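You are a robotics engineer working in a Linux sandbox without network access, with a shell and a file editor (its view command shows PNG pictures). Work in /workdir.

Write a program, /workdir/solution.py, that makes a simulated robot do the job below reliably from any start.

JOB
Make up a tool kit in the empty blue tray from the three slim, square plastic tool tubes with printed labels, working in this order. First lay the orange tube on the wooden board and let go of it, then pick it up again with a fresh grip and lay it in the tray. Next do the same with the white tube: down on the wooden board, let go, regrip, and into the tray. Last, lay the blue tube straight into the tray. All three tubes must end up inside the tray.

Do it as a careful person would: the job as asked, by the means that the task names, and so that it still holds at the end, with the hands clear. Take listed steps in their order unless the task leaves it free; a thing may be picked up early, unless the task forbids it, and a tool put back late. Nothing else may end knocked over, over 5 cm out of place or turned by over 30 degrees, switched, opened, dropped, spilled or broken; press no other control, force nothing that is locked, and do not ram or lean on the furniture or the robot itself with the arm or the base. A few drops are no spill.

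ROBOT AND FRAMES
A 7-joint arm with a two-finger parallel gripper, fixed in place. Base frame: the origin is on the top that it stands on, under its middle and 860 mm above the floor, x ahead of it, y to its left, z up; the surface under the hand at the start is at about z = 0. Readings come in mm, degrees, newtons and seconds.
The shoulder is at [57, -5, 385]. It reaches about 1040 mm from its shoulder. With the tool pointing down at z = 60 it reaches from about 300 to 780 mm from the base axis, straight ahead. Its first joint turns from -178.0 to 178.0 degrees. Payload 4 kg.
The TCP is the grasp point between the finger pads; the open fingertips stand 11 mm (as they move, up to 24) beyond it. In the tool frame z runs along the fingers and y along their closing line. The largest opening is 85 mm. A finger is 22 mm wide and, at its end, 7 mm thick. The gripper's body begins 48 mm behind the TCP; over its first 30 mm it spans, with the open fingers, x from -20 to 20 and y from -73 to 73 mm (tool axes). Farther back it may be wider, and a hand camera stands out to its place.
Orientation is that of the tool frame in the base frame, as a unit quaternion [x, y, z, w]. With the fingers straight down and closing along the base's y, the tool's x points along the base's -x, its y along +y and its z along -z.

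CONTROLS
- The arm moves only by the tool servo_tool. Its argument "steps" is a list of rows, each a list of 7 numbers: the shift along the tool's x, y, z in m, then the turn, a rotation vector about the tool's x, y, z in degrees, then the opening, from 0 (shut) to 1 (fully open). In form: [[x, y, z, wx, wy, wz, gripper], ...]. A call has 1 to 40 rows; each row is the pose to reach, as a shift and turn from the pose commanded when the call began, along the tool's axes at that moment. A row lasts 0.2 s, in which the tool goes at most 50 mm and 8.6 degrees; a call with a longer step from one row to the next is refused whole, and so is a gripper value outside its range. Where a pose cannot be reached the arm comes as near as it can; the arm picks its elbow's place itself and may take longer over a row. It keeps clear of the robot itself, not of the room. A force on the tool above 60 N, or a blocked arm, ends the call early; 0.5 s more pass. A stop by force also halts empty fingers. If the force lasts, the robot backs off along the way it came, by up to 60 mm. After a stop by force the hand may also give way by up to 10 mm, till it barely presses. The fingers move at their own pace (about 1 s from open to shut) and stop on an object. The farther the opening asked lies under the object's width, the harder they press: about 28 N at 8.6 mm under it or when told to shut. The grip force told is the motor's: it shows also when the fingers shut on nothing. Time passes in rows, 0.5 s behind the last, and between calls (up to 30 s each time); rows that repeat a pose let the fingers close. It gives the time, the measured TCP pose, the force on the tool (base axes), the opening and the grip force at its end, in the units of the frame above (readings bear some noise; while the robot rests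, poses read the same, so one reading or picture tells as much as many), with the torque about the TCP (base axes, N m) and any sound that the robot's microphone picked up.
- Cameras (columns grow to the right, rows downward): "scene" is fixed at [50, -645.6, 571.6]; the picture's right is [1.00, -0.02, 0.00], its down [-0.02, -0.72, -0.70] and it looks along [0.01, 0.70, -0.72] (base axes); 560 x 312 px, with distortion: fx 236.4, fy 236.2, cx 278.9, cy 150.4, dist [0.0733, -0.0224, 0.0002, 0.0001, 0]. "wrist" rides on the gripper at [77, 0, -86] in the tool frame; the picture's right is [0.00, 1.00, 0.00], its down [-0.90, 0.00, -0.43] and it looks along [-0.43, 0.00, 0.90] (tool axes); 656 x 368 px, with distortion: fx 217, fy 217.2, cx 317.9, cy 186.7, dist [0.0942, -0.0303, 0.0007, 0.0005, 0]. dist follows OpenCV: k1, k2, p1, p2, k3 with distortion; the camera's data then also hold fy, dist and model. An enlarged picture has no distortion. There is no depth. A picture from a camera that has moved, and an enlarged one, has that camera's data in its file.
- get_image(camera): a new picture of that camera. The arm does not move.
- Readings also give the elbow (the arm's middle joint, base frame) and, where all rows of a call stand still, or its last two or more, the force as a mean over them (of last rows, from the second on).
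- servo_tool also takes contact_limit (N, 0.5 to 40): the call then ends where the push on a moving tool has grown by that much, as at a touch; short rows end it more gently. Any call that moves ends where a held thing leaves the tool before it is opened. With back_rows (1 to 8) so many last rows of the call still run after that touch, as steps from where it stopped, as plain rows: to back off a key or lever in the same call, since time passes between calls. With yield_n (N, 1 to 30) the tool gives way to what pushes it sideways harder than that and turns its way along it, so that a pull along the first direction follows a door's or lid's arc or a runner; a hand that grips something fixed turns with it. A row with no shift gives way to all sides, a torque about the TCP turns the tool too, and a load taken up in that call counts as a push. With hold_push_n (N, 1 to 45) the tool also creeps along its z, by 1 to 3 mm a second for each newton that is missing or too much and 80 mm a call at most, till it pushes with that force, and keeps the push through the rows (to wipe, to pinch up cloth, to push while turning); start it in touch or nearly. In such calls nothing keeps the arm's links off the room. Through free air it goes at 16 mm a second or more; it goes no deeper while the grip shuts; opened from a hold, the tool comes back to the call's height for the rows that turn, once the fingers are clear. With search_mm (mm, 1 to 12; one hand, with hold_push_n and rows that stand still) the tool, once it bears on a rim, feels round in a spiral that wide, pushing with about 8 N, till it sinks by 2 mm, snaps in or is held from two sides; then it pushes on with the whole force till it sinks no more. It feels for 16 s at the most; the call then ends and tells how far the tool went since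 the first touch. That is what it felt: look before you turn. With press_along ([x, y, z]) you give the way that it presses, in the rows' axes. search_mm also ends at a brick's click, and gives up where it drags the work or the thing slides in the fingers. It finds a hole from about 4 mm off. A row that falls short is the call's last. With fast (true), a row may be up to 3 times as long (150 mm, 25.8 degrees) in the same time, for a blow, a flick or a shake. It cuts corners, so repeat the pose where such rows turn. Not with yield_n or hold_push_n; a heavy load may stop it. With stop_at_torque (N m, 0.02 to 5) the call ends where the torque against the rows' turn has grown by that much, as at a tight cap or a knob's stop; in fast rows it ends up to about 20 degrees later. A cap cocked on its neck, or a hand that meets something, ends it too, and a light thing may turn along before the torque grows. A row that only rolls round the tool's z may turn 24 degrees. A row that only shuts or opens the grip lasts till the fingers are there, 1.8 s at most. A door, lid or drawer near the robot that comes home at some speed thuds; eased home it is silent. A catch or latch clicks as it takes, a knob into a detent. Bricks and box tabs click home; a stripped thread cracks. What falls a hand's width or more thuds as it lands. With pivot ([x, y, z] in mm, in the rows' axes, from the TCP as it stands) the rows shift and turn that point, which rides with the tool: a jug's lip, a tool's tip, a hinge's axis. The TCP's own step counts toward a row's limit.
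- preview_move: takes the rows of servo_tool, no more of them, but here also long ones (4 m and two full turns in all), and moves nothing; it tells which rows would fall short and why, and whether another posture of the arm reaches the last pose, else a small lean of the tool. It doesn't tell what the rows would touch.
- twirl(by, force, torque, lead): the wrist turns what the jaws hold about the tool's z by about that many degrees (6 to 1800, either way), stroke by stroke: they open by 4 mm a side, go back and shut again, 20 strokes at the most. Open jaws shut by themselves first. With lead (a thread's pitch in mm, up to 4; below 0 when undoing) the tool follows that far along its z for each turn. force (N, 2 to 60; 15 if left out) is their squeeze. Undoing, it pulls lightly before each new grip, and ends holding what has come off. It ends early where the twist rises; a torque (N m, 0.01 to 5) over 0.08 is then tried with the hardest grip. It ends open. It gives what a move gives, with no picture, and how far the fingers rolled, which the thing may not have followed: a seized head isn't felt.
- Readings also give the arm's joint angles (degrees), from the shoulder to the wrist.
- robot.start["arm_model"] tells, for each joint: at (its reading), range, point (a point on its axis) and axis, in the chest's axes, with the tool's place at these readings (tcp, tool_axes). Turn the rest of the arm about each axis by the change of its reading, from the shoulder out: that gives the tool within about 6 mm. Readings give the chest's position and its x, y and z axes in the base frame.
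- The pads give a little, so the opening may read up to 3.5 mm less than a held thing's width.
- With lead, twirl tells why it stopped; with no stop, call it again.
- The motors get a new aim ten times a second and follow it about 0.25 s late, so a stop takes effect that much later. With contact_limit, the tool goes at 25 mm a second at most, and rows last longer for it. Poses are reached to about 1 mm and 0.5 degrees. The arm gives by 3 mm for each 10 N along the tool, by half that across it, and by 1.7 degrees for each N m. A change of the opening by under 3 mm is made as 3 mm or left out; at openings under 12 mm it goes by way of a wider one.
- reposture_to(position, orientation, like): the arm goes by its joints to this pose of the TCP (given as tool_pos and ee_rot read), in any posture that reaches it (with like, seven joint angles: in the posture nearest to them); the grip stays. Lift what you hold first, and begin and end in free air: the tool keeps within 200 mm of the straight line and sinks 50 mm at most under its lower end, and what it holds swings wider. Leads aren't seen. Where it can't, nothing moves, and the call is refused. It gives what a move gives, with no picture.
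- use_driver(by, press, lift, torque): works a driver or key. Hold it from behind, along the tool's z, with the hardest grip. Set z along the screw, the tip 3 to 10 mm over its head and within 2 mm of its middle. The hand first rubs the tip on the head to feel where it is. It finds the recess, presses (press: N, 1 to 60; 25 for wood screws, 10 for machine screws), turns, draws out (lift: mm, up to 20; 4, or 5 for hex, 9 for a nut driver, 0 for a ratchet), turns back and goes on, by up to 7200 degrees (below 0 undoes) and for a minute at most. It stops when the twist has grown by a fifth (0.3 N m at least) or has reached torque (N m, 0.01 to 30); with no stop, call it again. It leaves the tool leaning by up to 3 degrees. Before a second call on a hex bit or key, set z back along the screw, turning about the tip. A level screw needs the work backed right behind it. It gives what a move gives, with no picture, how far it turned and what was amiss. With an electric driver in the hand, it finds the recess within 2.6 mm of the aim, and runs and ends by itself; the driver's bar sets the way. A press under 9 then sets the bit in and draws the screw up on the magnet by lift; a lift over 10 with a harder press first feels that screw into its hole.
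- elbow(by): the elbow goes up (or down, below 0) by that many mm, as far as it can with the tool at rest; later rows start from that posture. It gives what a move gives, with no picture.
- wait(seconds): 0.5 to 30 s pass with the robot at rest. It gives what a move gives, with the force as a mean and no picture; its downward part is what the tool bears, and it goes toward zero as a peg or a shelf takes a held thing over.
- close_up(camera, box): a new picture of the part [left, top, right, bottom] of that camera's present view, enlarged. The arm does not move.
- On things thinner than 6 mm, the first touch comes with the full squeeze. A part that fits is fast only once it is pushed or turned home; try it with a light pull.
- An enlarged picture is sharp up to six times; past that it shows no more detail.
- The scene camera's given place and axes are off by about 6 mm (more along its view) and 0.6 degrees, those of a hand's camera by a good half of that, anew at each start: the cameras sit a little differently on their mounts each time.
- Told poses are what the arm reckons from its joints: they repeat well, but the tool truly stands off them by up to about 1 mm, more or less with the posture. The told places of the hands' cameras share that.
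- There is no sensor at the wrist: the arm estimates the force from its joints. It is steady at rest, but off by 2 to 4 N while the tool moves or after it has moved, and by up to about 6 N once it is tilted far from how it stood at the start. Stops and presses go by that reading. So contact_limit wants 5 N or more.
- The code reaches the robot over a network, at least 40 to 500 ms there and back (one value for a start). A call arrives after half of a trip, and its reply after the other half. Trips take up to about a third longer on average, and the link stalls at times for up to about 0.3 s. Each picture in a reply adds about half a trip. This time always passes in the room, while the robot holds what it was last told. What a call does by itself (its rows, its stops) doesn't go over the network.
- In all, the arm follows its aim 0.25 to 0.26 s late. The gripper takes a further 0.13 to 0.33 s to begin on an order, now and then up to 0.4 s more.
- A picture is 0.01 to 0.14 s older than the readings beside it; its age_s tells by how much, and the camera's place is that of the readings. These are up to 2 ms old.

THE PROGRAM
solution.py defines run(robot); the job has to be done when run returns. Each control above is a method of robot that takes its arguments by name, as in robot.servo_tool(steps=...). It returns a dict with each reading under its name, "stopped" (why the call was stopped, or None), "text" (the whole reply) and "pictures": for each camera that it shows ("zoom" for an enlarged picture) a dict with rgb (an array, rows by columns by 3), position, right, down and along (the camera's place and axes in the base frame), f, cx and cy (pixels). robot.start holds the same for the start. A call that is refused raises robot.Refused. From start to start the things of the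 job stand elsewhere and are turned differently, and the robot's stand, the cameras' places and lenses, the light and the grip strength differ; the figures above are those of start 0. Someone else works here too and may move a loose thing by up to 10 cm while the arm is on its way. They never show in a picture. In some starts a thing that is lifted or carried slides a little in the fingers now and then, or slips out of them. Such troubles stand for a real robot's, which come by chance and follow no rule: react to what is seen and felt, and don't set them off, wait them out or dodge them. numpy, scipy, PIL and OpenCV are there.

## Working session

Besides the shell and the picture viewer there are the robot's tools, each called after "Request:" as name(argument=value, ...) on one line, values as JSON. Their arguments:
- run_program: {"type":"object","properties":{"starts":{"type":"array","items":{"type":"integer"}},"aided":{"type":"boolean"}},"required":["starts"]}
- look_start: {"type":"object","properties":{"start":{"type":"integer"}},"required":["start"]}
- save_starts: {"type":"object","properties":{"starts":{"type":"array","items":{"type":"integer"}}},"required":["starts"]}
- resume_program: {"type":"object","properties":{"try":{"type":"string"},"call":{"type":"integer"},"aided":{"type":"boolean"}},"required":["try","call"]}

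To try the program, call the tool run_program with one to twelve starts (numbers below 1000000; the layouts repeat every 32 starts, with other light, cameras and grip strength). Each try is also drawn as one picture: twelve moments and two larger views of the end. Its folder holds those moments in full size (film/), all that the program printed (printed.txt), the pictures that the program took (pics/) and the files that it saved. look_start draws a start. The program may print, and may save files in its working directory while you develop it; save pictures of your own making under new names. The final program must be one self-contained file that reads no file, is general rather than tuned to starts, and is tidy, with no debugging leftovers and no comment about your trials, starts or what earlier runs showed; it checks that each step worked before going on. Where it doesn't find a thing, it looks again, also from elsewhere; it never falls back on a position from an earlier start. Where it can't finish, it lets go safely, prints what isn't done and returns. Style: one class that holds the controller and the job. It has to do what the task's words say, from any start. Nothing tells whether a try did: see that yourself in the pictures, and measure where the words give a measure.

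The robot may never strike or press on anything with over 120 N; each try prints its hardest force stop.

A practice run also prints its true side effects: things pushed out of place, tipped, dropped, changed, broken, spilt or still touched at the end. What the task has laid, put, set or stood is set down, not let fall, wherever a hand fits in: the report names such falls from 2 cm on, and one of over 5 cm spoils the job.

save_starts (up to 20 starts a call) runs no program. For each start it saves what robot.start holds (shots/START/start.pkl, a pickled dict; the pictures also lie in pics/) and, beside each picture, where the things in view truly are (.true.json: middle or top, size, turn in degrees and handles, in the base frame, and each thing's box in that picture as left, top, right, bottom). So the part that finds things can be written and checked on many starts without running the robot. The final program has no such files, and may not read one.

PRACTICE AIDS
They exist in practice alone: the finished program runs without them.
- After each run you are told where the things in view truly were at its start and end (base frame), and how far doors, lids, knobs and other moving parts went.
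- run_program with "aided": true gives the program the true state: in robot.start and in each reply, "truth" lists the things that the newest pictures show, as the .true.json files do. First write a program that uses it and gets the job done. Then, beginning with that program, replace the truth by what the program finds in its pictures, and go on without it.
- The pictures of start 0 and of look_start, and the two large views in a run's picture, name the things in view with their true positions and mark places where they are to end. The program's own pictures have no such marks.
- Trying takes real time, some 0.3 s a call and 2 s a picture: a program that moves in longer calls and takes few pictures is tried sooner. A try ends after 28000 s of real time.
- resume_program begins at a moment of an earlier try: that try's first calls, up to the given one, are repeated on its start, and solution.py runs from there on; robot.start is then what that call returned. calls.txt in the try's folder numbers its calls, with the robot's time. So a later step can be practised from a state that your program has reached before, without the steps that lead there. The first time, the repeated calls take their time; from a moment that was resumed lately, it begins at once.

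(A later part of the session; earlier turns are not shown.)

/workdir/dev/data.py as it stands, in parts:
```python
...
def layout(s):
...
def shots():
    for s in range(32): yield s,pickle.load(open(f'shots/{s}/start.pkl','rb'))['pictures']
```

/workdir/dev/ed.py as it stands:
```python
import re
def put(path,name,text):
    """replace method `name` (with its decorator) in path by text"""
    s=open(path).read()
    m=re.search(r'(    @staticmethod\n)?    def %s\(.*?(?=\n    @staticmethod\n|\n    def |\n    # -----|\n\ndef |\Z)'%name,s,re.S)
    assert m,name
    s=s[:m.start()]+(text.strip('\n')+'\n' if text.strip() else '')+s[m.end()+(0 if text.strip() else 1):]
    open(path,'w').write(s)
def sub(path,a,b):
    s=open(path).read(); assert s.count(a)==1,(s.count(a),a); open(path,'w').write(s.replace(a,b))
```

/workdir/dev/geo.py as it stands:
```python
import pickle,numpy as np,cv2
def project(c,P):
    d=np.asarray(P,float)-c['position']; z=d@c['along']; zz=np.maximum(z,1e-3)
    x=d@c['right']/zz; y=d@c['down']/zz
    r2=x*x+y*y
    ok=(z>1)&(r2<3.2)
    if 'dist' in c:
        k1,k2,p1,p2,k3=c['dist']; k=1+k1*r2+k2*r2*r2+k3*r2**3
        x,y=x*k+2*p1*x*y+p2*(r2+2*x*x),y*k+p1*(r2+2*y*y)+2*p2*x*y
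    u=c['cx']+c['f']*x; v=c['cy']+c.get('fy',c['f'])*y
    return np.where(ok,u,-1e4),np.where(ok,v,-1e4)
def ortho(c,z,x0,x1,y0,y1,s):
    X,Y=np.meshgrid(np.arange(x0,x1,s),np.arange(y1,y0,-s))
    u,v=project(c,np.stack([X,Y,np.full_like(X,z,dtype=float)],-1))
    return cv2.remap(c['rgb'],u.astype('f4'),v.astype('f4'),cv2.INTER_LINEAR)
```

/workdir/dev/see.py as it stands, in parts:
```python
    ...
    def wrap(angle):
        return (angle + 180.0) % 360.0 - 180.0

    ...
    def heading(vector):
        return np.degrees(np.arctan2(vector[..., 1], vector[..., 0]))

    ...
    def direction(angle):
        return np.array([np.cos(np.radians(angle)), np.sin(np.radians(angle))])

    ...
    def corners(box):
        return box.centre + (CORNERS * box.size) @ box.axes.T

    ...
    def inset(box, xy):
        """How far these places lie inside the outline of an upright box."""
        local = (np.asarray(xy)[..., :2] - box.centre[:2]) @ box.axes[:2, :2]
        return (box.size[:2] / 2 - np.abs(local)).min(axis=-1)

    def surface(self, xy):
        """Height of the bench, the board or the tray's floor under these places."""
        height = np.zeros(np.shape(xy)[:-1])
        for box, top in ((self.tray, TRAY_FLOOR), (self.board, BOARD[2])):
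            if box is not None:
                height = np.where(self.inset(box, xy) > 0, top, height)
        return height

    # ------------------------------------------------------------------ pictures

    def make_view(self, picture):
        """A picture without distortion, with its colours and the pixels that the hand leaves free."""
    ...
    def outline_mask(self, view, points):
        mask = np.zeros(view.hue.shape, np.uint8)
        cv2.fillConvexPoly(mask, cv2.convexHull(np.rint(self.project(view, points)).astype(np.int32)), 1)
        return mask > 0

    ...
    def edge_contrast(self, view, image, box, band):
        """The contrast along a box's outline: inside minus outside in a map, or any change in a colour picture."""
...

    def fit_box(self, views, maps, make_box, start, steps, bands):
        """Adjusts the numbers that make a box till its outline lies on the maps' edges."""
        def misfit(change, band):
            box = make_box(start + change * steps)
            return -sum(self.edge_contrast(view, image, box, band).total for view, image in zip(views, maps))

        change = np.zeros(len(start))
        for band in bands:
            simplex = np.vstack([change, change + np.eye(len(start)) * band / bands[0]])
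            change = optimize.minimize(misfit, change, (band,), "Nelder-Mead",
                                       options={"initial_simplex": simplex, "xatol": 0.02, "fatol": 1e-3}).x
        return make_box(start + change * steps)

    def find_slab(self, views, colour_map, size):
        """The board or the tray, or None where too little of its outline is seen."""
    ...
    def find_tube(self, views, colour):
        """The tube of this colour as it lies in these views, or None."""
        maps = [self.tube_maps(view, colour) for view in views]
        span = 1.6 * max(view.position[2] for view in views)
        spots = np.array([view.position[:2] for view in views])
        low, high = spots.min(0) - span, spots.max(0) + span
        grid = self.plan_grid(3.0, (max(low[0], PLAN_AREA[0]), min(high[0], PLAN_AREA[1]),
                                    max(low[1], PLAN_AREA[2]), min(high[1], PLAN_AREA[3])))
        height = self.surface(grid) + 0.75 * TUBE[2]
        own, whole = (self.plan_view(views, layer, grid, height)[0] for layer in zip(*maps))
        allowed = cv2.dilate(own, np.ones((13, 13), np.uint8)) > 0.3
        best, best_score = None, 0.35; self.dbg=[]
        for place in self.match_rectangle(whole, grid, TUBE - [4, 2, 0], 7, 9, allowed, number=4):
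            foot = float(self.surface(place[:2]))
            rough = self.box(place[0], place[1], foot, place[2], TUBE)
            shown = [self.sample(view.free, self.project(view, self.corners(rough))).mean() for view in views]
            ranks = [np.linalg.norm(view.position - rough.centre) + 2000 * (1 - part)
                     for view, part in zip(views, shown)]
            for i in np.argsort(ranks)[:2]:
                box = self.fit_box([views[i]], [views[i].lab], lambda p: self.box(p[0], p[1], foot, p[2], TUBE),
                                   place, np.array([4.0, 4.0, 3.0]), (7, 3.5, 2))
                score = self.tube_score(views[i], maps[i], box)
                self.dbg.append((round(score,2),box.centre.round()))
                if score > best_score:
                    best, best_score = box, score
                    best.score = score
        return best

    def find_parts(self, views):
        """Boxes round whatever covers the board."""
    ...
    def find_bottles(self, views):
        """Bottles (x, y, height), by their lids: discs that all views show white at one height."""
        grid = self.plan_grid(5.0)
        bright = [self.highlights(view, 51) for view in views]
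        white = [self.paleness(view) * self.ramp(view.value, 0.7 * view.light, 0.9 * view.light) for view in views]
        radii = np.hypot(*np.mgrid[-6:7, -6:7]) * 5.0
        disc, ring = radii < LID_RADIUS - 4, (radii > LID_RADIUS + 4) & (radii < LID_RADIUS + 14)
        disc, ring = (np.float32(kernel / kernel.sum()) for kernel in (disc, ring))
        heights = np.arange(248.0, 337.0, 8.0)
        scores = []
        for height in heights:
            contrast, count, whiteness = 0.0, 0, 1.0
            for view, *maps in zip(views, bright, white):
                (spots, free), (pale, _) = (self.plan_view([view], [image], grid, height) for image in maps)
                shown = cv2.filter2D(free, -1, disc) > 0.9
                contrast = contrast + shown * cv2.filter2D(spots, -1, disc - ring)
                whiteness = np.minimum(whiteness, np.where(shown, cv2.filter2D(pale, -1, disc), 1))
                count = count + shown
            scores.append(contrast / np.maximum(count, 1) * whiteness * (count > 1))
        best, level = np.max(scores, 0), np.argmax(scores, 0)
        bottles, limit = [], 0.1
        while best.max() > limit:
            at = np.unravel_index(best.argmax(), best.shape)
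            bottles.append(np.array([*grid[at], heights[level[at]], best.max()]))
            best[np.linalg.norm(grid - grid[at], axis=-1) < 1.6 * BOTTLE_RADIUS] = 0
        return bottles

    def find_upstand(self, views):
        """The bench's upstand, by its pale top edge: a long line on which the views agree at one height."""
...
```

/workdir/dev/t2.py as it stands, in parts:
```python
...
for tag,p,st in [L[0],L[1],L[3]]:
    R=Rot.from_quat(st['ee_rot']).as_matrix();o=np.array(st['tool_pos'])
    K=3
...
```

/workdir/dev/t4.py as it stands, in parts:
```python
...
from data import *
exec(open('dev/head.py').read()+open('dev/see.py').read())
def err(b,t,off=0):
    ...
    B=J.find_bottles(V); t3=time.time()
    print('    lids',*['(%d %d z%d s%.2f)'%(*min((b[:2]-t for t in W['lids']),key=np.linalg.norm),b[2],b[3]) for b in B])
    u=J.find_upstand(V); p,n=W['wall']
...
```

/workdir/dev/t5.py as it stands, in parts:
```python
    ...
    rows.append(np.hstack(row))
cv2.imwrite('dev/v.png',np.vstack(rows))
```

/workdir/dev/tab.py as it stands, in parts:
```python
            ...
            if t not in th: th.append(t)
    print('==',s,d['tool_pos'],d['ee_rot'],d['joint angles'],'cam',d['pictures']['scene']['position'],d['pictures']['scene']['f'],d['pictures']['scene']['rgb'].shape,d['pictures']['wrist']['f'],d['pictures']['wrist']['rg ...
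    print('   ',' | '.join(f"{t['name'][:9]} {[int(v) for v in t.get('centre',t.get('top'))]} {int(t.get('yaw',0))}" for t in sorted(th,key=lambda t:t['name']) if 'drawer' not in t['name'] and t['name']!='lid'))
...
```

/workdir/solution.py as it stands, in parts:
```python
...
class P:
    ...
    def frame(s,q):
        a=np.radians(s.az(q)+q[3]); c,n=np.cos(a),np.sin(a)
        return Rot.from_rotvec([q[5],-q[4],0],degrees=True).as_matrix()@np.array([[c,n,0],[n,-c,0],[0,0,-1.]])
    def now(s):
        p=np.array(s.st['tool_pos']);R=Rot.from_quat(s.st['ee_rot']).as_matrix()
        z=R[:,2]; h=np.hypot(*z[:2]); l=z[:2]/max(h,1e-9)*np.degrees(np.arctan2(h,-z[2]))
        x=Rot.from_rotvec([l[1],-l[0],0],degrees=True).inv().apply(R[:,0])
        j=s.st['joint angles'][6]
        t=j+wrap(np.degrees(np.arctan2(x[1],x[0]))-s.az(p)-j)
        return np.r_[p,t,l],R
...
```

```bash
cd /workdir; cat > dev/t6.py <<'E'
import sys; sys.path.insert(0,'dev')
from geo import *
from scipy.spatial.transform import Rotation as Rot
ims=[]
for s,x in((20,11),(20,7),(1,11)):
    d=pickle.load(open(f'shots/{s}/start.pkl','rb'));c=d['pictures']['wrist']
    R=Rot.from_quat(d['ee_rot']).as_matrix();p=np.array(d['tool_pos'])
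    Y,Z=np.meshgrid(np.arange(20,90,1/6),np.arange(-70,25,1/6))
    u,v=project(c,np.stack([Y*0+x,Y,Z],-1)@R.T+p)
    o=cv2.remap(c['rgb'],u.astype('f4'),v.astype('f4'),cv2.INTER_CUBIC)
    o=(255*(o/255.)**0.5).astype('u1')[...,::-1].copy()
    for y in range(20,90,10): cv2.line(o,((y-20)*6,0),((y-20)*6,999),(0,0,255),1); cv2.putText(o,str(y),((y-20)*6+2,12),0,0.45,(0,255,255),1)
    for z in range(-70,25,10): cv2.line(o,(0,(z+70)*6),(999,(z+70)*6),(0,0,255),1); cv2.putText(o,str(z),(2,(z+70)*6-2),0,0.45,(0,255,255),1)
    ims.append(o)
cv2.imwrite('dev/v.png',np.hstack(ims))
E
python3 dev/t6.py
```

```text
(no output)
```

View /workdir/dev/v.png

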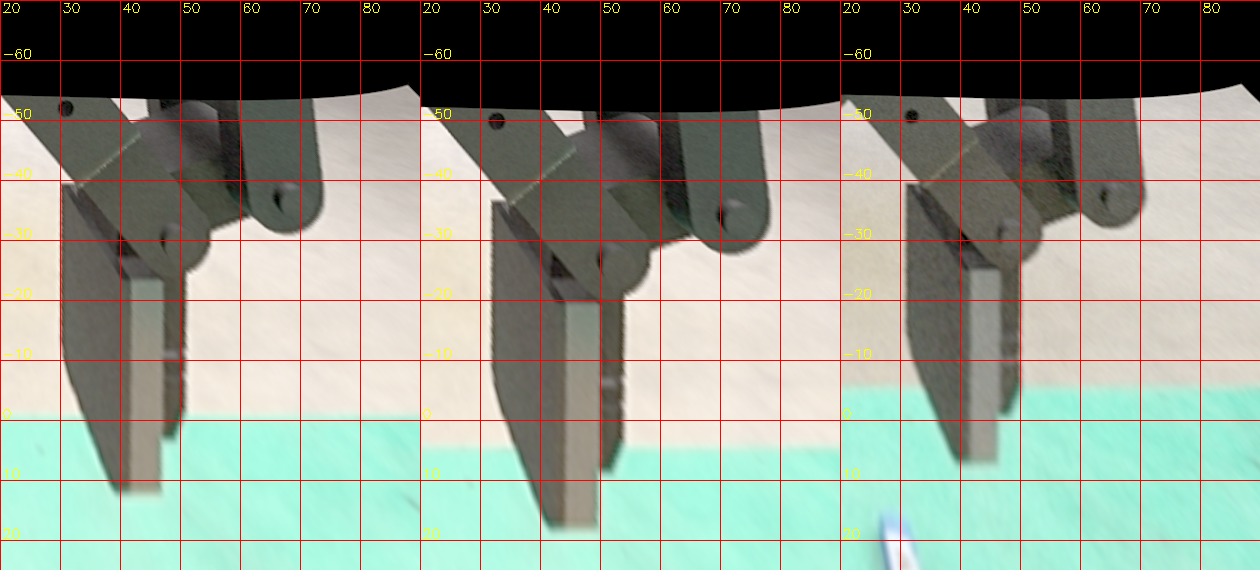

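```bash
cd /workdir; python3 - <<'E'
import sys; sys.path.insert(0,'dev')
from ed import *
F='dev/see.py'
sub(F,"best, best_score = None, 0.35; self.dbg=[]","best, best_score = None, 0.5; self.dbg=[]")
sub(F,"heights = np.arange(248.0, 337.0, 8.0)","heights = BOTTLE_HEIGHT + np.array([-10.0, -2.0, 6.0])")
sub(F,'''        best, level = np.max(scores, 0), np.argmax(scores, 0)
        bottles, limit = [], 0.1
''','''        best = np.max(scores, 0)
        bottles, limit = [], max(0.15, 0.35 * best.max())
''')
sub(F,"bottles.append(np.array([*grid[at], heights[level[at]], best.max()]))","bottles.append(self.box(*grid[at], 0, 0, [0, 0, BOTTLE_HEIGHT]))")
sub(F,'"""Bottles (x, y, height), by their lids: discs that all views show white at one height."""','"""The bottles\' axes, by their lids: discs that all views show white at a lid\'s height."""')
sub('dev/t4.py',"'(%d %d z%d s%.2f)'%(*min((b[:2]-t for t in W['lids']),key=np.linalg.norm),b[2],b[3])","'(%d %d)'%(*min((b.centre[:2]-t for t in W['lids']),key=np.linalg.norm),)")
E
cat > dev/head.py <<'E'
"""Makes up a tool kit: three tool tubes go into the blue tray, two of them by way of the board.

Lengths are in mm and angles in degrees, in the base frame unless said otherwise.
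A box has a centre, axes (as columns) and a size.
A pose of the hand is [x, y, z, turn, lean x, lean y]: the TCP, the camera's heading counted from
the arm's own (close to the last joint's angle), and how far the fingers lean from straight down.
"""
import itertools
from types import SimpleNamespace

import cv2
import numpy as np
from scipy import ndimage, optimize
from scipy.spatial.transform import Rotation

# The things: length, width and height, and other measures.
TUBE = np.array([120.0, 18.0, 18.0])
BOARD = np.array([420.0, 270.0, 30.0])
TRAY = np.array([260.0, 140.0, 35.0])
TRAY_WALL = 4.0
TRAY_FLOOR = 4.0
LID_RADIUS = 16.0
BOTTLE_RADIUS = 41.0
BOTTLE_HEIGHT = 292.0
PART_HEIGHT = 35.0          # allowed for whatever else lies on the board

# The hand and the arm.
FULL_OPENING = 85.0
GRIP_OPENING = 6.0          # far enough under a tube's width for a firm grip
RELEASE_OPENING = 27.0
MAX_TURN = 140.0            # beyond this the arm swings its elbow out to spare the wrist
MIN_RADIUS = 265.0          # from the first joint's axis
MAX_AZIMUTH = 98.0          # the stand's post is behind this
CARRY_HEIGHT = 120.0        # TCP heights
HOVER_HEIGHT = 95.0         # above a grasp
CLEAR_HEIGHT = 370.0        # over everything on the bench
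SURVEY_HEIGHT = 450.0

STEPS = (("orange", "board"), ("orange", "tray"), ("white", "board"), ("white", "tray"), ("blue", "tray"))
CORNERS = np.array(list(itertools.product((-0.5, 0.5), repeat=3)))
PLAN_AREA = (-300.0, 900.0, -820.0, 920.0)      # x and y range of the plan views


class ToolKitJob:
    """Finds the things with the cameras, moves the arm among them and does the job."""

    def __init__(self, robot):
        self.robot = robot
        self.reading = robot.start
        self.opening = FULL_OPENING     # as last asked for
        self.held = None                # the held tube's box, in the tool frame
        self.board = None
        self.tray = None
        self.upstand = None
        self.tubes = {}                 # the tubes that lie somewhere, by colour
        self.parts = []                 # what else lies on the board
        self.bottles = []
        if "arm_model" not in robot.start: return #DEV
        model = robot.start["arm_model"]
        joints = np.array(model["point"]) + robot.start["chest position"]
        self.shoulder = np.array([joints[0, 0], joints[0, 1], joints[1, 2]])
        self.hand_length = np.linalg.norm(np.subtract(model["tcp"], model["point"][5]))
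        self.wrist_reach = np.linalg.norm(joints[3] - joints[1]) + np.linalg.norm(joints[5] - joints[3]) - 15

E
cat > dev/act.py <<'E'
    # ------------------------------------------------------------------ poses

    def azimuth(self, place):
        return self.heading(place[..., :2] - self.shoulder[:2])

    def radius(self, place):
        return np.linalg.norm(place[..., :2] - self.shoulder[:2], axis=-1)

    def frames(self, poses):
        """The tool's axes at these poses."""
        yaw = np.radians(self.azimuth(poses) + poses[:, 3])
        cos, sin, zero = np.cos(yaw), np.sin(yaw), np.zeros(len(poses))
        down = np.stack([cos, sin, zero, sin, -cos, zero, zero, zero, zero - 1], -1).reshape(-1, 3, 3)
        lean = Rotation.from_rotvec(np.column_stack([poses[:, 5], -poses[:, 4], zero]), degrees=True)
        return lean.as_matrix() @ down

    def within_reach(self, poses):
        """The poses, leaning outward as far as the arm needs to reach them."""
        poses = np.array(poses, float)
        outward = self.direction(self.azimuth(poses))
        for _ in range(4):
            wrist = poses[:, :3] - self.hand_length * self.frames(poses)[:, :, 2] - self.shoulder
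            span = np.sqrt(np.maximum(self.wrist_reach ** 2 - wrist[:, 2] ** 2, 0))
            excess = np.maximum(np.linalg.norm(wrist[:, :2], axis=1) - span, 0)
            poses[:, 4:] += outward * np.degrees(excess / self.hand_length)[:, None]
        return poses

    def poses_for(self, targets, yaws, leans, offsets):
        """Poses that bring points of the tool frame (offsets) to the targets, the camera heading at yaws."""
        poses = np.column_stack([targets, np.zeros(len(targets)), leans])
        for _ in range(3):
            poses[:, 3] = self.wrap(yaws - self.azimuth(poses))
            poses[:, :3] = targets - np.einsum("nij,nj->ni", self.frames(poses), offsets)
            poses[:, 4:] = leans
            poses = self.within_reach(poses)
        poses[:, 3] = self.wrap(yaws - self.azimuth(poses))
        return poses

    def tool(self):
        """The TCP and the tool's axes as they read now."""
        return np.array(self.reading["tool_pos"], float), Rotation.from_quat(self.reading["ee_rot"]).as_matrix()

    def pose(self):
        place, axes = self.tool()
        lean = self.direction(self.heading(axes[:, 2])) * np.degrees(np.arccos(min(1.0, -axes[2, 2])))
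        upright = Rotation.from_rotvec([-lean[1], lean[0], 0], degrees=True).apply(axes[:, 0])
        joint = self.reading["joint angles"][6]
        turn = joint + self.wrap(self.heading(upright) - self.azimuth(place) - joint)
        return np.array([*place, turn, *lean])

    @staticmethod
    def at_height(pose, height):
        return np.array([*pose[:2], height, *pose[3:]])

    # ------------------------------------------------------------------ room round the hand

    @staticmethod
    def fingertip(opening):
        """How far the fingertips stand beyond the TCP."""
        return np.sqrt(57.5 ** 2 - (opening / 2 - 5.5) ** 2) - 33.4

    def hand_shape(self, opening):
        """The hand and the held tube as discs (x, y, z, radius) in the tool frame."""
        half, tip = opening / 2, self.fingertip(opening)
        finger = [(8, half + 3.5, tip, 4), (4, half + 8, tip - 5, 4), (8, half + 3.5, tip - 36, 4),
                  (14, half + 8, tip - 37, 6), (5, half + 24, tip - 43, 8),
                  (5, (half + 83) / 2, (tip - 110) / 2, 8), (5, 59, -67, 8), (5, 59, -90, 8)]
        discs = [(x * i, y * j, z, r) for x, y, z, r in finger for i in (-1, 1) for j in (-1, 1)]
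        discs += [(0, 0, -48, 24), (0, 0, -75, 39), (0, 0, -130, 46), (0, 0, -200, 48), (0, 0, -270, 56)]
        discs += [(-42, y, -72, 17) for y in (-8, 8)] + [(60, 0, -95, 10), (84, 0, -75, 20), (84, 0, -115, 20)]
        discs += [(55, y, z, 20) for y in (-28, 0, 28) for z in (-135, -180)]
        if self.held is not None:
            discs += [(*(self.held.centre + along * self.held.axes[:, 0] + [0, 0, 4]), 9.5)
                      for along in np.linspace(-52, 52, 9)]
        return np.array(discs, float)

    def obstacles(self):
        """Each as (box, rounding, the gap wanted beside it, the gap wanted above it)."""
        found = [(bottle, BOTTLE_RADIUS, 35, 25) for bottle in self.bottles]
        found += [(self.upstand, 0, 25, 20)] if self.upstand is not None else []
        found += [(self.board, 0, 14, 1)] if self.board is not None else []
        found += [(part, 0, 25, 8) for part in self.parts]
        found += [(tube, 0, 10, 5) for tube in self.tubes.values()]
        if self.tray is not None:
            for axis, side in itertools.product((0, 1), (-1, 1)):
                size = np.where(np.arange(3) == axis, TRAY_WALL, TRAY)
                centre = self.tray.centre + side * (TRAY[axis] - TRAY_WALL) / 2 * self.tray.axes[:, axis]
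                found.append((SimpleNamespace(centre=centre, axes=self.tray.axes, size=size), 0, 14, 4))
        return found

    def discs_at(self, poses, opening):
        shape = self.hand_shape(opening)
        return poses[:, None, :3] + shape[:, :3] @ self.frames(poses).transpose(0, 2, 1), shape[:, 3]

    @staticmethod
    def room_beside(obstacle, points, radii):
        """For each pose's discs, the narrowest gap to the obstacle as a share of the gap wanted."""
        box, rounding, beside, above = obstacle
        beyond = np.abs((points[..., :2] - box.centre[:2]) @ box.axes[:2, :2]) - box.size[:2] / 2
        long, wide = beyond[..., 0], beyond[..., 1]
        gap = np.hypot(np.maximum(long, 0), np.maximum(wide, 0)) + np.minimum(np.maximum(long, wide), 0)
        low = points[..., 2] < box.centre[2] + box.size[2] / 2 + above
        return np.where(low, gap - radii - rounding, np.inf).min(axis=1) / beside

    def room(self, poses, opening, ignoring=None):
        """1 where a pose has all the room wanted, 0 where it touches something or the arm cannot take it."""
        points, radii = self.discs_at(poses, opening)
        shares = [self.room_beside(item, points, radii) for item in self.obstacles() if item[0] is not ignoring]
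        shares += [(self.radius(poses) - MIN_RADIUS + 40) / 40, (MAX_AZIMUTH + 12 - np.abs(self.azimuth(poses))) / 8]
        return np.minimum(np.min(shares, axis=0), 1.0)

    # ------------------------------------------------------------------ moving

    def line(self, start, end, step):
        """Poses along the straight way, at most this far and a quarter as many degrees apart."""
        shares = np.linspace(0, 1, 41)[:, None]
        fine = self.within_reach(start + shares * (end - start))
        turns = Rotation.from_matrix(self.frames(fine))
        effort = np.maximum(np.linalg.norm(np.diff(fine[:, :3], axis=0), axis=1) / step,
                            np.degrees((turns[:-1].inv() * turns[1:]).magnitude()) / min(step / 4, 7.0))
        done = np.append(0, np.cumsum(effort + 1e-6))
        count = int(np.ceil(done[-1]))
        marks = np.linspace(0, done[-1], count + 1)
        if count > 2:
            marks = np.sort(np.append(marks, [marks[1] * 0.35, marks[-1] - marks[1] * 0.35]))
        return self.within_reach(start + np.interp(marks[1:], done, shares[:, 0])[:, None] * (end - start))

    def move(self, target, step=None, **limits):
        """Goes straight to a pose. Tells whether it got there without a stop."""
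        poses = self.line(self.pose(), np.asarray(target, float), step or (40 if self.held is None else 28))
        for first in range(0, len(poses), 39):
            part = poses[first:first + 39]
            place, axes = self.tool()
            turns = Rotation.from_matrix(axes.T @ self.frames(part)).as_rotvec(degrees=True)
            rows = np.column_stack([(part[:, :3] - place) @ axes / 1000, turns,
                                    np.full(len(part), self.opening / FULL_OPENING)]).tolist()
            self.reading = self.robot.servo_tool(steps=rows + rows[-1:], **limits)
            if self.reading["stopped"] or np.linalg.norm(self.tool()[0] - part[-1, :3]) > 6:
                return False
        return True

    def set_opening(self, opening):
        self.opening = opening
        self.reading = self.robot.servo_tool(steps=[[0, 0, 0, 0, 0, 0, opening / FULL_OPENING]] * 3)

    def holding(self):
        return self.held is not None and self.reading["opening"] > TUBE[1] - 6

    def routes(self, start, end):
        """Ways from one pose to another, as lists of poses, the shortest first."""
        top = max(start[2], end[2])
        azimuths = np.linspace(self.azimuth(start), self.azimuth(end), 5)
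        spots = [start[:2], end[:2], (start[:2] + end[:2]) / 2]
        spots += [self.shoulder[:2] + radius * self.direction(azimuth)
                  for radius in (350, 470, 590) for azimuth in azimuths]
        ways = [[end]] if abs(start[2] - end[2]) < 60 else []
        for spot in spots:
            before, after = (np.array([*spot, top, *pose[3:]]) for pose in (start, end))
            ways += [[self.at_height(start, top), before, after, self.at_height(end, top), end],
                     [self.at_height(start, top), (before + after) / 2, self.at_height(end, top), end]]
        high = max(top, CLEAR_HEIGHT)
        ways.append([self.at_height(start, high), self.at_height(end, high), end])
        ways.insert(0, [self.at_height(start, top), self.at_height(end, top), end])

        def length(way):
            steps = np.diff([start, *way], axis=0)
            return np.linalg.norm(steps[:, :4] * [1, 1, 2, 2], axis=1).round().sum()

        return sorted(ways, key=length)

    def travel(self, target):
        """Goes round the obstacles to a pose. Returns False where the held tube gets lost on the way."""
        start, opening = self.pose(), max(self.opening, self.reading["opening"])
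        target = self.within_reach([target])[0]
        enough = 0.9 * max(0.3, self.room(np.array([start, target]), opening).min())
        best, best_room = None, -np.inf
        for way in self.routes(start, target):
            poses = np.vstack([self.line(a, b, 25) for a, b in zip([start, *way], way)])
            room = self.room(poses, opening).min()
            if room > best_room + 0.02:
                best, best_room = way, room
            if room >= enough:
                break
        for pose in best:
            if np.abs(pose - self.pose()).max() > 1.0 or pose is best[-1]:
                arrived = self.move(pose)
                if self.held is not None and (not self.holding() or not arrived and not self.still_holding()):
                    return False
                if not arrived and not self.move(pose, step=15, contact_limit=10):
                    raise RuntimeError("the arm is blocked on its way")
        return True

    def still_holding(self):
        self.set_opening(self.opening)
        return self.holding()

    # ------------------------------------------------------------------ looking round

    def look(self):
        self.reading = self.robot.get_image(camera="wrist")
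        return self.make_view(self.reading["pictures"]["wrist"])

    def held_box(self, held=None):
        """The held tube's box in the base frame."""
        held = held or self.held
        place, axes = self.tool()
        return SimpleNamespace(centre=place + axes @ held.centre, axes=axes @ held.axes, size=held.size)

    def past_held_tube(self, view):
        """The view without the pixels that the held tube covers."""
        if self.held is None:
            return view
        covered = ndimage.binary_dilation(self.outline_mask(view, self.corners(self.held_box())), iterations=14)
        return SimpleNamespace(**{**vars(view), "free": view.free * ~covered})

    def overview(self, azimuth, radius=470.0):
        """A view from high above the bench."""
        outward = self.direction(np.clip(azimuth, -MAX_AZIMUTH, MAX_AZIMUTH))
        self.travel(np.array([*(self.shoulder[:2] + radius * outward), SURVEY_HEIGHT, 0, *(12 * outward)]))
        return self.past_held_tube(self.look())

    def sweep_azimuths(self):
        """Directions from which the bench is seen whole, starting at the end nearer to the hand."""
        azimuths = self.azimuth(self.board.centre) + np.array([-38, -12, 14, 36, 54, 70, 86])
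        azimuths = np.unique(np.clip(azimuths, -MAX_AZIMUTH, MAX_AZIMUTH))
        return azimuths[::-1] if self.azimuth(self.pose()) > azimuths.mean() else azimuths

    def survey(self):
        """Rises clear of everything and finds the things and the obstacles."""
        if not self.move(self.at_height(self.pose(), CLEAR_HEIGHT + 10), step=25):
            raise RuntimeError("the hand cannot rise from its start")
        self.board = self.find_slab([self.make_view(self.robot.start["pictures"]["scene"])], self.wood, BOARD)
        for azimuth in (0, -45, 45):
            if self.board is None:
                self.board = self.find_slab([self.overview(azimuth)], self.wood, BOARD)
        if self.board is None:
            raise RuntimeError("the wooden board is not found")
        views = [self.overview(azimuth) for azimuth in self.sweep_azimuths()]
        self.board = self.find_slab(views, self.wood, BOARD) or self.board
        self.parts = self.find_parts(views)
        self.bottles = self.find_bottles(views)
        self.upstand = self.find_upstand(views)
        self.tray = self.find_slab(views, self.tray_blue, TRAY)
        if self.tray is None:
            self.search_tray()
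        for colour, _ in STEPS[::2]:
            tube = self.find_tube(views, colour)
            if tube is not None:
                self.tubes[colour] = tube

    def set_tray(self, tray):
        """Takes a new place for the tray; the tubes in it go with it."""
        if self.tray is not None:
            if tray.axes[:, 0] @ self.tray.axes[:, 0] < 0:
                tray.axes = tray.axes * [-1, -1, 1]
            turn = tray.axes @ self.tray.axes.T
            for tube in self.tubes.values():
                if self.inset(self.tray, tube.centre) > 0:
                    tube.centre, tube.axes = tray.centre + turn @ (tube.centre - self.tray.centre), turn @ tube.axes
        self.tray = tray

    def search_tray(self):
        first = [] if self.tray is None else [self.azimuth(self.tray.centre)]
        for azimuth in first + list(self.sweep_azimuths()):
            tray = self.find_slab([self.overview(azimuth, 560)], self.tray_blue, TRAY)
            if tray is not None:
                return self.set_tray(tray)
        raise RuntimeError("the blue tray is not found")

    def search_tube(self, colour, near):
        """Looks for a tube from above, first where it was last known to be."""
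        self.tubes.pop(colour, None)
        spots = [(self.azimuth(near), np.clip(self.radius(near) - 60, 330, 560))]
        spots += [(azimuth, 470) for azimuth in self.sweep_azimuths()]
        for azimuth, radius in spots:
            view = self.overview(azimuth, radius)
            tray = self.find_slab([view], self.tray_blue, TRAY)
            if tray is not None:
                self.set_tray(tray)
            tube = self.find_tube([view], colour)
            if tube is not None:
                self.tubes[colour] = tube
                return tube
        raise RuntimeError(f"the {colour} tube is not found")

    def refit_slab(self, view, slab, colour_map):
        """The board or tray fitted anew near its known place, or None where it is not there."""
        image = colour_map(view).astype(np.float32)
        start = np.array([*slab.centre[:2], self.heading(slab.axes[:, 0])])
        box = self.fit_box([view], [image], lambda p: self.box(p[0], p[1], 0, p[2], slab.size),
                           start, np.array([4.0, 4.0, 1.5]), (8, 3), stiffness=0.001)
        edge = self.edge_contrast(view, image, box, 6)
        box.score = edge.total / max(edge.seen, 0.1)
        return box if box.score > 0.6 else None

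    def measure_held(self, view):
        """Corrects the held tube's place between the fingers, where it may have slid."""
        def held(numbers):
            axes = Rotation.from_euler("y", -numbers[2], degrees=True).as_matrix()
            return SimpleNamespace(centre=np.array([numbers[0], 0, numbers[1]]), axes=axes, size=TUBE)

E
cat > dev/job.py <<'E'
    # ------------------------------------------------------------------ choosing grasps and places

    def turning_cost(self, poses):
        """Speaks for little turning, and against the ends of the wrist's range."""
        return (np.abs(poses[:, 3] - self.pose()[3]) / 2500 + np.maximum(np.abs(poses[:, 3]) - 115, 0) / 200
                + 10 * (np.abs(poses[:, 3]) > MAX_TURN))

    def choose_grasp(self, tube, failed):
        """The pose and the opening with the most room: square on the tube's middle where that is possible."""
        options = itertools.product((0, 180), (0, -12, 12, -24, 24, -34, 34), (0, -6, 6, -12, 12))
        flips, shifts, rolls = np.array(list(options), float).T
        yaws = self.heading(tube.axes[:, 0]) + flips
        leans = rolls[:, None] * self.direction(yaws + 90)
        targets = tube.centre + shifts[:, None] * tube.axes[:, 0]
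        best = None
        for opening in (48, 38, 31):
            depth = self.fingertip(TUBE[1]) + 3 - TUBE[2] / 2
            offsets = np.tile([0, 0, depth], (len(targets), 1))
            poses = self.poses_for(targets, yaws, leans, offsets)
            lean = np.linalg.norm(poses[:, 4:], axis=1)
            offsets[:, 2] += 18 * np.sin(np.radians(lean))
            poses = self.poses_for(targets, yaws, leans, offsets)
            room = self.room(poses, opening, ignoring=tube)
            merit = room - np.abs(shifts) / 170 - lean / 45 - (48 - opening) / 70 - self.turning_cost(poses)
            for place in failed:
                merit -= 0.25 * (np.linalg.norm(poses[:, :2] - place[:2], axis=1) < 8)
            i = merit.argmax()
            if best is None or merit[i] > best.merit:
                best = SimpleNamespace(pose=poses[i], opening=opening, merit=merit[i], room=room[i])
        return best

    def placings(self, slab, top, spots, opening):
        """For each spot (along, across, angle) on the slab, the best pose to lay the held tube there."""
        ways = np.array(list(itertools.product((0, 180), (0, -7, 7))), float)
        flips, rolls = np.tile(ways, (len(spots), 1)).T
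        each = np.repeat(spots, len(ways), axis=0)
        yaws = self.heading(slab.axes[:, 0]) + each[:, 2] + flips
        pitch = np.clip(np.degrees(np.arcsin(self.held.axes[2, 0])), -25, 25)
        leans = pitch * self.direction(yaws) + rolls[:, None] * self.direction(yaws + 90)
        places = slab.centre[:2] + each[:, :2] @ slab.axes[:2, :2].T
        targets = np.column_stack([places, np.full(len(each), top + TUBE[2] / 2)])
        poses = self.poses_for(targets, yaws, leans, np.tile(self.held.centre, (len(each), 1)))
        lowest = (self.corners(self.held) @ self.frames(poses)[:, 2].T).min(axis=0) + poses[:, 2]
        poses[:, 2] += top - lowest
        merit = (self.room(poses, opening) - np.abs(rolls) / 50 - (top - lowest) / 60 - self.turning_cost(poses))
        best = merit.reshape(len(spots), -1).argmax(axis=1) + np.arange(len(spots)) * len(ways)
        return poses[best], merit[best], places[best], yaws[best]

    def choose_board_place(self):
        """A bare place near the board's middle, with room for the open fingers."""
        spots = np.array(list(itertools.product(range(-90, 91, 15), range(-60, 61, 15), range(0, 180, 15))), float)
        poses, merit, _, _ = self.placings(self.board, BOARD[2], spots, 50)
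        ends = np.abs(spots[:, :2]) + TUBE[0] / 2 * np.abs(self.direction(spots[:, 2]))
        merit -= np.hypot(spots[:, 0], spots[:, 1]) / 600 + ((BOARD[:2] / 2 - ends).min(axis=1) < 45)
        merit -= np.linalg.norm(poses[:, :2] - self.pose()[:2], axis=1) / 3000
        self.merit = merit.max() #DEV
        return poses[merit.argmax()]

    def choose_tray_place(self):
        """A place on the tray's floor that leaves the most room for this tube and for those still to come."""
        spots = np.array(list(itertools.product(range(-54, 55, 9), range(-42, 43, 6), (0, -15, 15, -30, 30, -45, 45))),
                         float)
        ends = np.abs(spots[:, :2]) + TUBE[0] / 2 * np.abs(self.direction(spots[:, 2]))
        spots = spots[(TRAY[:2] / 2 - ends).min(axis=1) > 12]
        poses, merit, places, yaws = self.placings(self.tray, TRAY_FLOOR, spots, RELEASE_OPENING)
        merit -= np.abs(spots[:, 2]) / 400
        keep = np.argsort(-merit)[:600]
        poses, merit, places, yaws = poses[keep], merit[keep].astype(np.float32), places[keep], yaws[keep]
        to_come = 2 - sum(self.inset(self.tray, tube.centre) > 0 for tube in self.tubes.values())
        worth = merit
        if to_come > 0:
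            points, radii = self.discs_at(poses, RELEASE_OPENING)
            low = points[:, :, 2].min(axis=0) < TRAY[2]
            after = np.array([self.room_beside((self.box(*place, TRAY_FLOOR, yaw, TUBE), 0, 10, 5),
                                               points[:, low], radii[low]) for place, yaw in zip(places, yaws)])
            after = np.minimum(after, merit).astype(np.float32)
            if to_come == 1:
                worth = np.minimum(merit, after.max(axis=1))
            else:
                worth = np.minimum(merit, [np.minimum(np.minimum(row, after).max(axis=1), row).max() for row in after])
        near = np.linalg.norm(poses[:, :2] - self.pose()[:2], axis=1) < 15
        best = np.argmax(worth + 0.2 * merit + 0.1 * near)
        self.merit = (merit[best], worth[best], spots[keep][best]) #DEV
        return poses[best]

    # ------------------------------------------------------------------ the job

    def close_to(self, pose):
        """Whether the hand stands over this pose, so that a view from here serves for it."""
        change = np.abs(pose - self.pose())
        return np.hypot(*change[:2]) < 25 and change[3] < 20

    def pick(self, colour, failed):
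        """Takes a tube and lifts it. Tells whether it is in the hand."""
        tube = self.tubes.get(colour) or self.search_tube(colour, self.pose())
        grasp = self.choose_grasp(tube, failed)
        for _ in range(6):
            self.opening = grasp.opening
            self.travel(self.at_height(grasp.pose, max(grasp.pose[2] + HOVER_HEIGHT, CARRY_HEIGHT)))
            seen = self.find_tube([self.look()], colour)
            tube = self.tubes[colour] = seen or self.search_tube(colour, tube.centre)
            grasp = self.choose_grasp(tube, failed)
            if seen is not None and self.close_to(grasp.pose):
                break
        else:
            return False
        self.opening = grasp.opening
        hover = self.at_height(grasp.pose, self.pose()[2])
        self.move(hover)
        if not self.move(grasp.pose, step=10, contact_limit=8):
            touch = self.pose()
            if touch[2] > grasp.pose[2] + 7 and not failed:
                failed.append(touch)
                self.move(hover)
                return False
            self.move(self.at_height(touch, touch[2] + 2.5))
        self.set_opening(GRIP_OPENING)
        if not TUBE[1] - 6 < self.reading["opening"] < TUBE[1] + 9:
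            failed.append(self.pose())
            self.set_opening(grasp.opening)
            self.move(hover)
            return False
        place, axes = self.tool()
        centre = (self.tubes.pop(colour).centre - place) @ axes * [1, 0, 1]
        self.held = SimpleNamespace(centre=centre, axes=np.eye(3), size=TUBE)
        self.move(self.at_height(self.pose(), self.pose()[2] + 15), step=8)
        if self.holding():
            self.move(hover, step=20)
        return self.holding()

    def lay(self, colour, goal):
        """Carries the held tube to the board or the tray and sets it down. Tells whether it got there."""
        choose = self.choose_board_place if goal == "board" else self.choose_tray_place
        pose = choose()
        for _ in range(4):
            if not self.travel(self.at_height(pose, CARRY_HEIGHT)):
                return False
            view = self.look()
            self.measure_held(view)
            view = self.past_held_tube(view)
            if goal == "tray":
                tray = self.refit_slab(view, self.tray, self.tray_blue)
                if tray is None:
                    self.search_tray()
                else:
                    self.set_tray(tray)
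            if not self.holding():
                return False
            pose = choose()
            if self.close_to(pose):
                break
        hover = self.at_height(pose, CARRY_HEIGHT)
        self.move(hover)
        self.move(self.at_height(pose, pose[2] - 4), step=8, contact_limit=6)
        if not self.holding():
            self.move(hover)
            return False
        lying = self.held_box()
        self.set_opening(RELEASE_OPENING if goal == "tray" else 48)
        self.held = None
        self.move(hover, step=20)
        self.tubes[colour] = self.box(*lying.centre[:2], float(self.surface(lying.centre)),
                                      self.heading(lying.axes[:, 0]), TUBE)
        return True

    def lies_on(self, colour, goal):
        """Looks whether the tube lies wholly on the board or in the tray."""
        tube = self.find_tube([self.look()], colour) or self.search_tube(colour, self.tubes[colour].centre)
        self.tubes[colour] = tube
        return self.inset(self.board if goal == "board" else self.tray, self.corners(tube)).min() > 0

    def transfer(self, colour, goal):
        failed = []
        for _ in range(8):
            if self.pick(colour, failed) and self.lay(colour, goal) and self.lies_on(colour, goal):
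                return
            if self.held is not None:
                dropped, self.held = self.held_box(), None
                self.tubes[colour] = self.find_tube([self.look()], colour) or self.search_tube(colour, dropped.centre)
        raise RuntimeError(f"the {colour} tube could not be laid on the {goal}")

    def run(self):
        self.survey()
        for colour, goal in STEPS:
            self.transfer(colour, goal)
        self.move(self.at_height(self.pose(), 200))


def run(robot):
    ToolKitJob(robot).run()
E
python3 - <<'E'
import sys; sys.path.insert(0,'dev')
from ed import *
F='dev/see.py'
sub(F,"return np.array([np.cos(np.radians(angle)), np.sin(np.radians(angle))])","return np.stack([np.cos(np.radians(angle)), np.sin(np.radians(angle))], -1)")
sub(F,"start, steps, bands):","start, steps, bands, stiffness=0.0):")
sub(F,"return -sum(self.edge_contrast(view, image, box, band).total for view, image in zip(views, maps))","""totals = [self.edge_contrast(view, image, box, band).total for view, image in zip(views, maps)]
            return stiffness * (change @ change) - sum(totals)""")
sub('dev/job.py',"depth = self.fingertip(TUBE[1]) + 3 - TUBE[2] / 2","depth = self.fingertip(TUBE[1]) + 3 - TUBE[2] / 2")
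E
cat > dev/wrap.py <<'E'


import pickle as _pk, traceback as _tb
_run = run
def run(robot):
    LOG=[]; T={'t':robot.start.get('truth')}
    def fmt(v):
        if isinstance(v,SimpleNamespace):
            if hasattr(v,'axes'): return '<%s y%.0f p%.0f%s>'%(np.round(v.centre,1),ToolKitJob.heading(v.axes[:,0]),np.degrees(np.arcsin(v.axes[2,0])),' s%.2f'%v.score if hasattr(v,'score') else '')
            if hasattr(v,'pose'): return '%s w%d room%.2f'%(np.round(v.pose),v.opening,v.room)
            return 'view'
        if isinstance(v,np.ndarray): return str(np.round(v))
        if isinstance(v,(list,tuple)): return '['+','.join(fmt(x) for x in v)+']'
        if isinstance(v,float): return '%.2f'%v
        return '' if callable(v) else str(v)
    def near(b,names):
        c=[t for t in T['t'] or [] if t['name'] in names and ('centre' in t or 'tray' in t['name'])]
        if not c or b is None: return ''
        t=min(c,key=lambda t:np.linalg.norm(np.array(t.get('centre',t.get('top')))[:2]-b.centre[:2])); p=np.array(t.get('centre',t.get('top')))
        return ' ERR %s %.1f tilt %s'%(np.round(b.centre-p,1),(ToolKitJob.heading(b.axes[:,0])-t['yaw']-(90 if 'tray' in t['name'] else 0)+90)%180-90,t.get('tilt'))
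    def hook(name,before=False):
        f=getattr(ToolKitJob,name,None)
        if f is None: return
        def g(self,*a,**k):
            if before: print('%6.1f >> %s %s'%(self.reading['time'],name,fmt(a)))
            r=f(self,*a,**k); x=''
            if name=='look':
                T['t']=self.reading.get('truth')
                LOG.append(dict(pic=self.reading['pictures']['wrist'],truth=T['t'],reading={k:v for k,v in self.reading.items() if k not in('pictures','truth')},world=_pk.loads(_pk.dumps({k:v for k,v in vars(self).items() if k not in('robot','reading')})),by=[s.name for s in _tb.extract_stack()[:-1] if s.name!='g'][-2:]))
                return r
            if name=='move':
                if r: return r
                x=' now %s F%s open %.1f j%s %s'%(np.round(self.pose(),1),self.reading['ft_force'],self.reading['opening'],np.round(self.reading['joint angles']),self.reading['stopped'])
            if name=='set_opening': x=' open %.1f z %.1f F%s %s'%(self.reading['opening'],self.reading['tool_pos'][2],self.reading['ft_force'],self.reading['stopped'] or '')
            if name=='find_tube': x=near(r,['tool tube'])+' #%d'%(len(LOG)-1)
            if name=='measure_held': x=fmt(self.held)+near(self.held_box(),['tool tube'])+' #%d'%(len(LOG)-1)
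            if name in('refit_slab','find_slab'): x=near(r,['blue parts tray'] if r is not None and r.size[0]<300 else ['wooden board'])
            if name.endswith('_place'): x=' merit '+fmt(self.merit if not isinstance(self.merit,tuple) else [float(self.merit[0]),float(self.merit[1]),self.merit[2]])
            print('%6.1f %s %s -> %s%s'%(self.reading['time'],name,fmt([v for v in a if isinstance(v,(str,np.ndarray,float,int))]),fmt(r),x))
            return r
        setattr(ToolKitJob,name,g)
    for n in('look','move','set_opening','find_tube','find_slab','refit_slab','find_bottles','find_upstand','find_parts','choose_grasp','choose_board_place','choose_tray_place','pick','lay','lies_on','measure_held'): hook(n)
    for n in('transfer','search_tube','search_tray','search_board'): hook(n,True)
    try: _run(robot)
    finally: _pk.dump(LOG,open('log.pkl','wb'))
E
cat > dev/build.sh <<'E'
cd /workdir
cat dev/head.py dev/see.py dev/act.py dev/job.py > dev/core.py
if [ "$1" = final ]; then grep -v '#DEV' dev/core.py > solution.py; else cat dev/core.py dev/wrap.py > solution.py; fi
python3 -c "import ast;ast.parse(open('solution.py').read())"
E
sh dev/build.sh
cat > dev/t7.py <<'E'
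import sys,time; sys.path.insert(0,'dev')
from data import *
exec(open('dev/core.py').read())
np.set_printoptions(suppress=True,linewidth=200)
for s,_ in shots():
    st=pickle.load(open(f'shots/{s}/start.pkl','rb'))
    J=ToolKitJob(SimpleNamespace(start=st)); W=layout(s); t0=time.time()
    J.board=J.box(*W['board'][:2],0,W['board'][3],BOARD); J.tray=J.box(*W['tray'][:2],0,W['tray'][3]+90,TRAY)
    J.bottles=[J.box(*p,0,0,[0,0,292]) for p in W['lids']]; p,n=W['wall']; J.upstand=J.box(*(p+8*n),0,J.heading(n)+90,[3000,16,136])
    J.parts=[J.box(*p,30,0,[78,78,35]) for p in W['things']]
    J.tubes={c:J.box(*t[:2],0,t[3],TUBE) for c,t in W['tubes'].items()}
    J.pose=lambda:np.array([500,0,400,0,0,0.])
    out=[]
    for c in W['tubes']:
        g=J.choose_grasp(J.tubes[c],[]); t=J.tubes.pop(c)
        if g.room<1 or g.merit<0.85: out.append(f"{c} {g.pose[2:].round()} w{g.opening} sh{np.linalg.norm(g.pose[:2]-t.centre[:2]):.0f} room{g.room:.2f}")
        J.held=SimpleNamespace(centre=np.array([0,0,18.]),axes=np.eye(3),size=TUBE)
        if c=='orange': p=J.choose_board_place(); out.append('B%.2f'%J.merit)
        p=J.choose_tray_place(); out.append('T%.2f/%.2f%s l%.0f'%(J.room(p[None],27)[0],J.merit[1],J.merit[2].astype(int),np.hypot(*p[4:])))
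        R=J.frames(p[None])[0]; J.tubes[c]=J.box(*(p[:3]+R@J.held.centre)[:2],4,J.heading(R[:,0]),TUBE); J.held=None
    print(s,' | '.join(out),'%.1fs'%(time.time()-t0))
E
python3 dev/t7.py
```

```text
0 B0.93 | T0.98/0.79[  0  -6 -45] l0 | T0.89/0.77[-54 -18 -30] l0 | T0.95/0.77[ 54   6 -45] l8 1.3s
1 B0.94 | T1.00/0.94[27 24  0] l2 | T1.00/0.94[-45 -18  15] l0 | T1.00/0.94[ 45 -24  15] l1 1.2s
2 orange [ 30.  36. -12.   1.] w48 sh34 room0.97 | B0.92 | T1.00/0.88[27 24  0] l0 | T1.00/0.88[ 45 -24  15] l0 | T1.00/0.88[-45 -18  15] l0 1.2s
3 B0.82 | T1.00/0.94[-36  24   0] l0 | T1.00/0.94[-45 -24 -15] l0 | T1.00/0.94[ 45 -18 -15] l0 1.2s
4 B0.95 | T1.00/0.96[27 24  0] l0 | T1.00/0.96[ 45 -24  15] l0 | T1.00/0.96[-45 -18  15] l0 1.2s
5 B0.95 | T1.00/0.93[-45  24   0] l0 | T1.00/0.93[-45 -24 -15] l0 | T1.00/0.93[ 45 -18 -15] l0 1.2s
6 orange [27. 48.  0.  0.] w31 sh0 room0.94 | B0.94 | T1.00/0.96[45 24  0] l0 | T1.00/0.96[ 45 -24  15] l0 | T1.00/0.96[-45 -18  15] l0 1.2s
7 B0.95 | T1.00/0.94[ 27 -24   0] l2 | T1.00/0.94[ 45  24 -15] l0 | T1.00/0.94[-45  18 -15] l0 1.2s
8 B0.85 | T1.00/0.90[ 45 -24   0] l0 | T1.00/0.90[ 45  24 -15] l0 | blue [ 27. -75.   0.   0.] w48 sh34 room1.00 | T0.97/0.86[-45  18 -15] l5 1.2s
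9 orange [27. 60.  0.  0.] w48 sh24 room0.95 | B0.95 | T1.00/0.96[-45  24   0] l0 | T1.00/0.96[-45 -24 -15] l0 | T1.00/0.96[ 45 -18 -15] l0 1.3s
10 orange [  27. -114.    0.    0.] w48 sh24 room1.00 | B0.85 | T1.00/0.95[ 45 -24   0] l0 | T1.00/0.95[ 45  24 -15] l0 | T1.00/0.95[-45  18 -15] l0 1.3s
11 B0.94 | T1.00/0.92[27 24  0] l0 | T1.00/0.92[ 45 -24  15] l0 | T1.00/0.92[-45 -18  15] l0 1.3s
12 orange [29. 47. -6.  0.] w48 sh24 room0.98 | B0.95 | T1.00/0.95[ 27 -24   0] l0 | T1.00/0.95[ 45  24 -15] l0 | T1.00/0.95[-45  18 -15] l0 1.3s
13 B0.94 | T1.00/0.95[-45 -24   0] l0 | T1.00/0.95[-45  24  15] l0 | T1.00/0.95[45 18 15] l0 1.3s
14 B0.94 | T1.00/0.94[45 24  0] l0 | T1.00/0.94[ 45 -24  15] l0 | T1.00/0.94[-45 -18  15] l0 1.3s
15 B0.93 | T1.00/0.95[ 45 -24   0] l0 | T1.00/0.95[ 45  24 -15] l0 | T1.00/0.95[-45  18 -15] l0 1.2s
16 orange [27. 29.  0.  0.] w48 sh12 room0.97 | B0.95 | T1.00/0.96[ 27 -24   0] l0 | T1.00/0.96[ 45  24 -15] l0 | T1.00/0.96[-45  18 -15] l0 1.2s
17 B0.93 | T1.00/0.95[45 24  0] l0 | T1.00/0.95[ 45 -24  15] l0 | T1.00/0.95[-45 -18  15] l0 1.2s
18 B0.95 | T1.00/0.94[-36  24   0] l0 | T1.00/0.94[-45 -24 -15] l0 | T1.00/0.94[ 45 -18 -15] l0 1.2s
19 B0.94 | T1.00/0.93[-45 -24   0] l0 | T1.00/0.93[-45  24  15] l0 | T1.00/0.93[45 18 15] l0 1.2s
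20 B0.94 | T1.00/0.92[27 24  0] l0 | T1.00/0.92[ 45 -24  15] l0 | T1.00/0.92[-45 -18  15] l0 1.2s
21 orange [27. 51.  0.  0.] w31 sh34 room0.56 | B0.95 | T1.00/0.94[ 45 -24   0] l0 | T1.00/0.94[ 45  24 -15] l0 | T1.00/0.94[-45  18 -15] l0 1.2s
22 B0.94 | T1.00/0.95[ 45 -24  15] l0 | T1.00/0.95[27 24  0] l3 | T1.00/0.95[-45 -18  15] l0 1.2s
23 orange [27. 42.  0.  0.] w31 sh0 room0.90 | B0.94 | T1.00/0.88[-27 -24   0] l0 | T1.00/0.88[-45  24  15] l0 | T1.00/0.88[45 18 15] l0 1.2s
24 B0.95 | T1.00/0.95[ 45 -24   0] l0 | T1.00/0.95[ 45  24 -15] l0 | T1.00/0.95[-45  18 -15] l0 1.3s
25 orange [27. 42.  0.  0.] w31 sh12 room1.00 | B0.94 | T1.00/0.94[-45  24   0] l0 | T1.00/0.94[-45 -24 -15] l0 | T1.00/0.94[ 45 -18 -15] l0 1.3s
26 orange [27. -6.  0.  0.] w48 sh24 room0.95 | B0.93 | T1.00/0.92[-27 -24   0] l0 | T1.00/0.92[-45  24  15] l0 | T1.00/0.92[45 18 15] l0 1.3s
27 orange [27. 34.  0.  0.] w48 sh0 room0.99 | B0.92 | T1.00/0.95[-45  24   0] l0 | T1.00/0.95[-45 -24 -15] l0 | T1.00/0.95[ 45 -18 -15] l0 1.3s
28 B0.93 | T1.00/0.93[-27 -24   0] l0 | T1.00/0.93[45 18 15] l0 | T1.00/0.93[-45  24  15] l2 1.2s
29 B0.95 | T1.00/0.94[ 45  24 -15] l0 | T1.00/0.94[ 27 -24   0] l3 | T1.00/0.94[-45  18 -15] l0 1.3s
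30 B0.95 | T1.00/0.95[ 45 -24   0] l0 | T1.00/0.95[ 45  24 -15] l0 | T1.00/0.95[-45  18 -15] l0 1.3s
31 B0.94 | T1.00/0.92[-27 -24   0] l0 | T1.00/0.92[-45  24  15] l0 | T1.00/0.92[45 18 15] l0 1.2s
```

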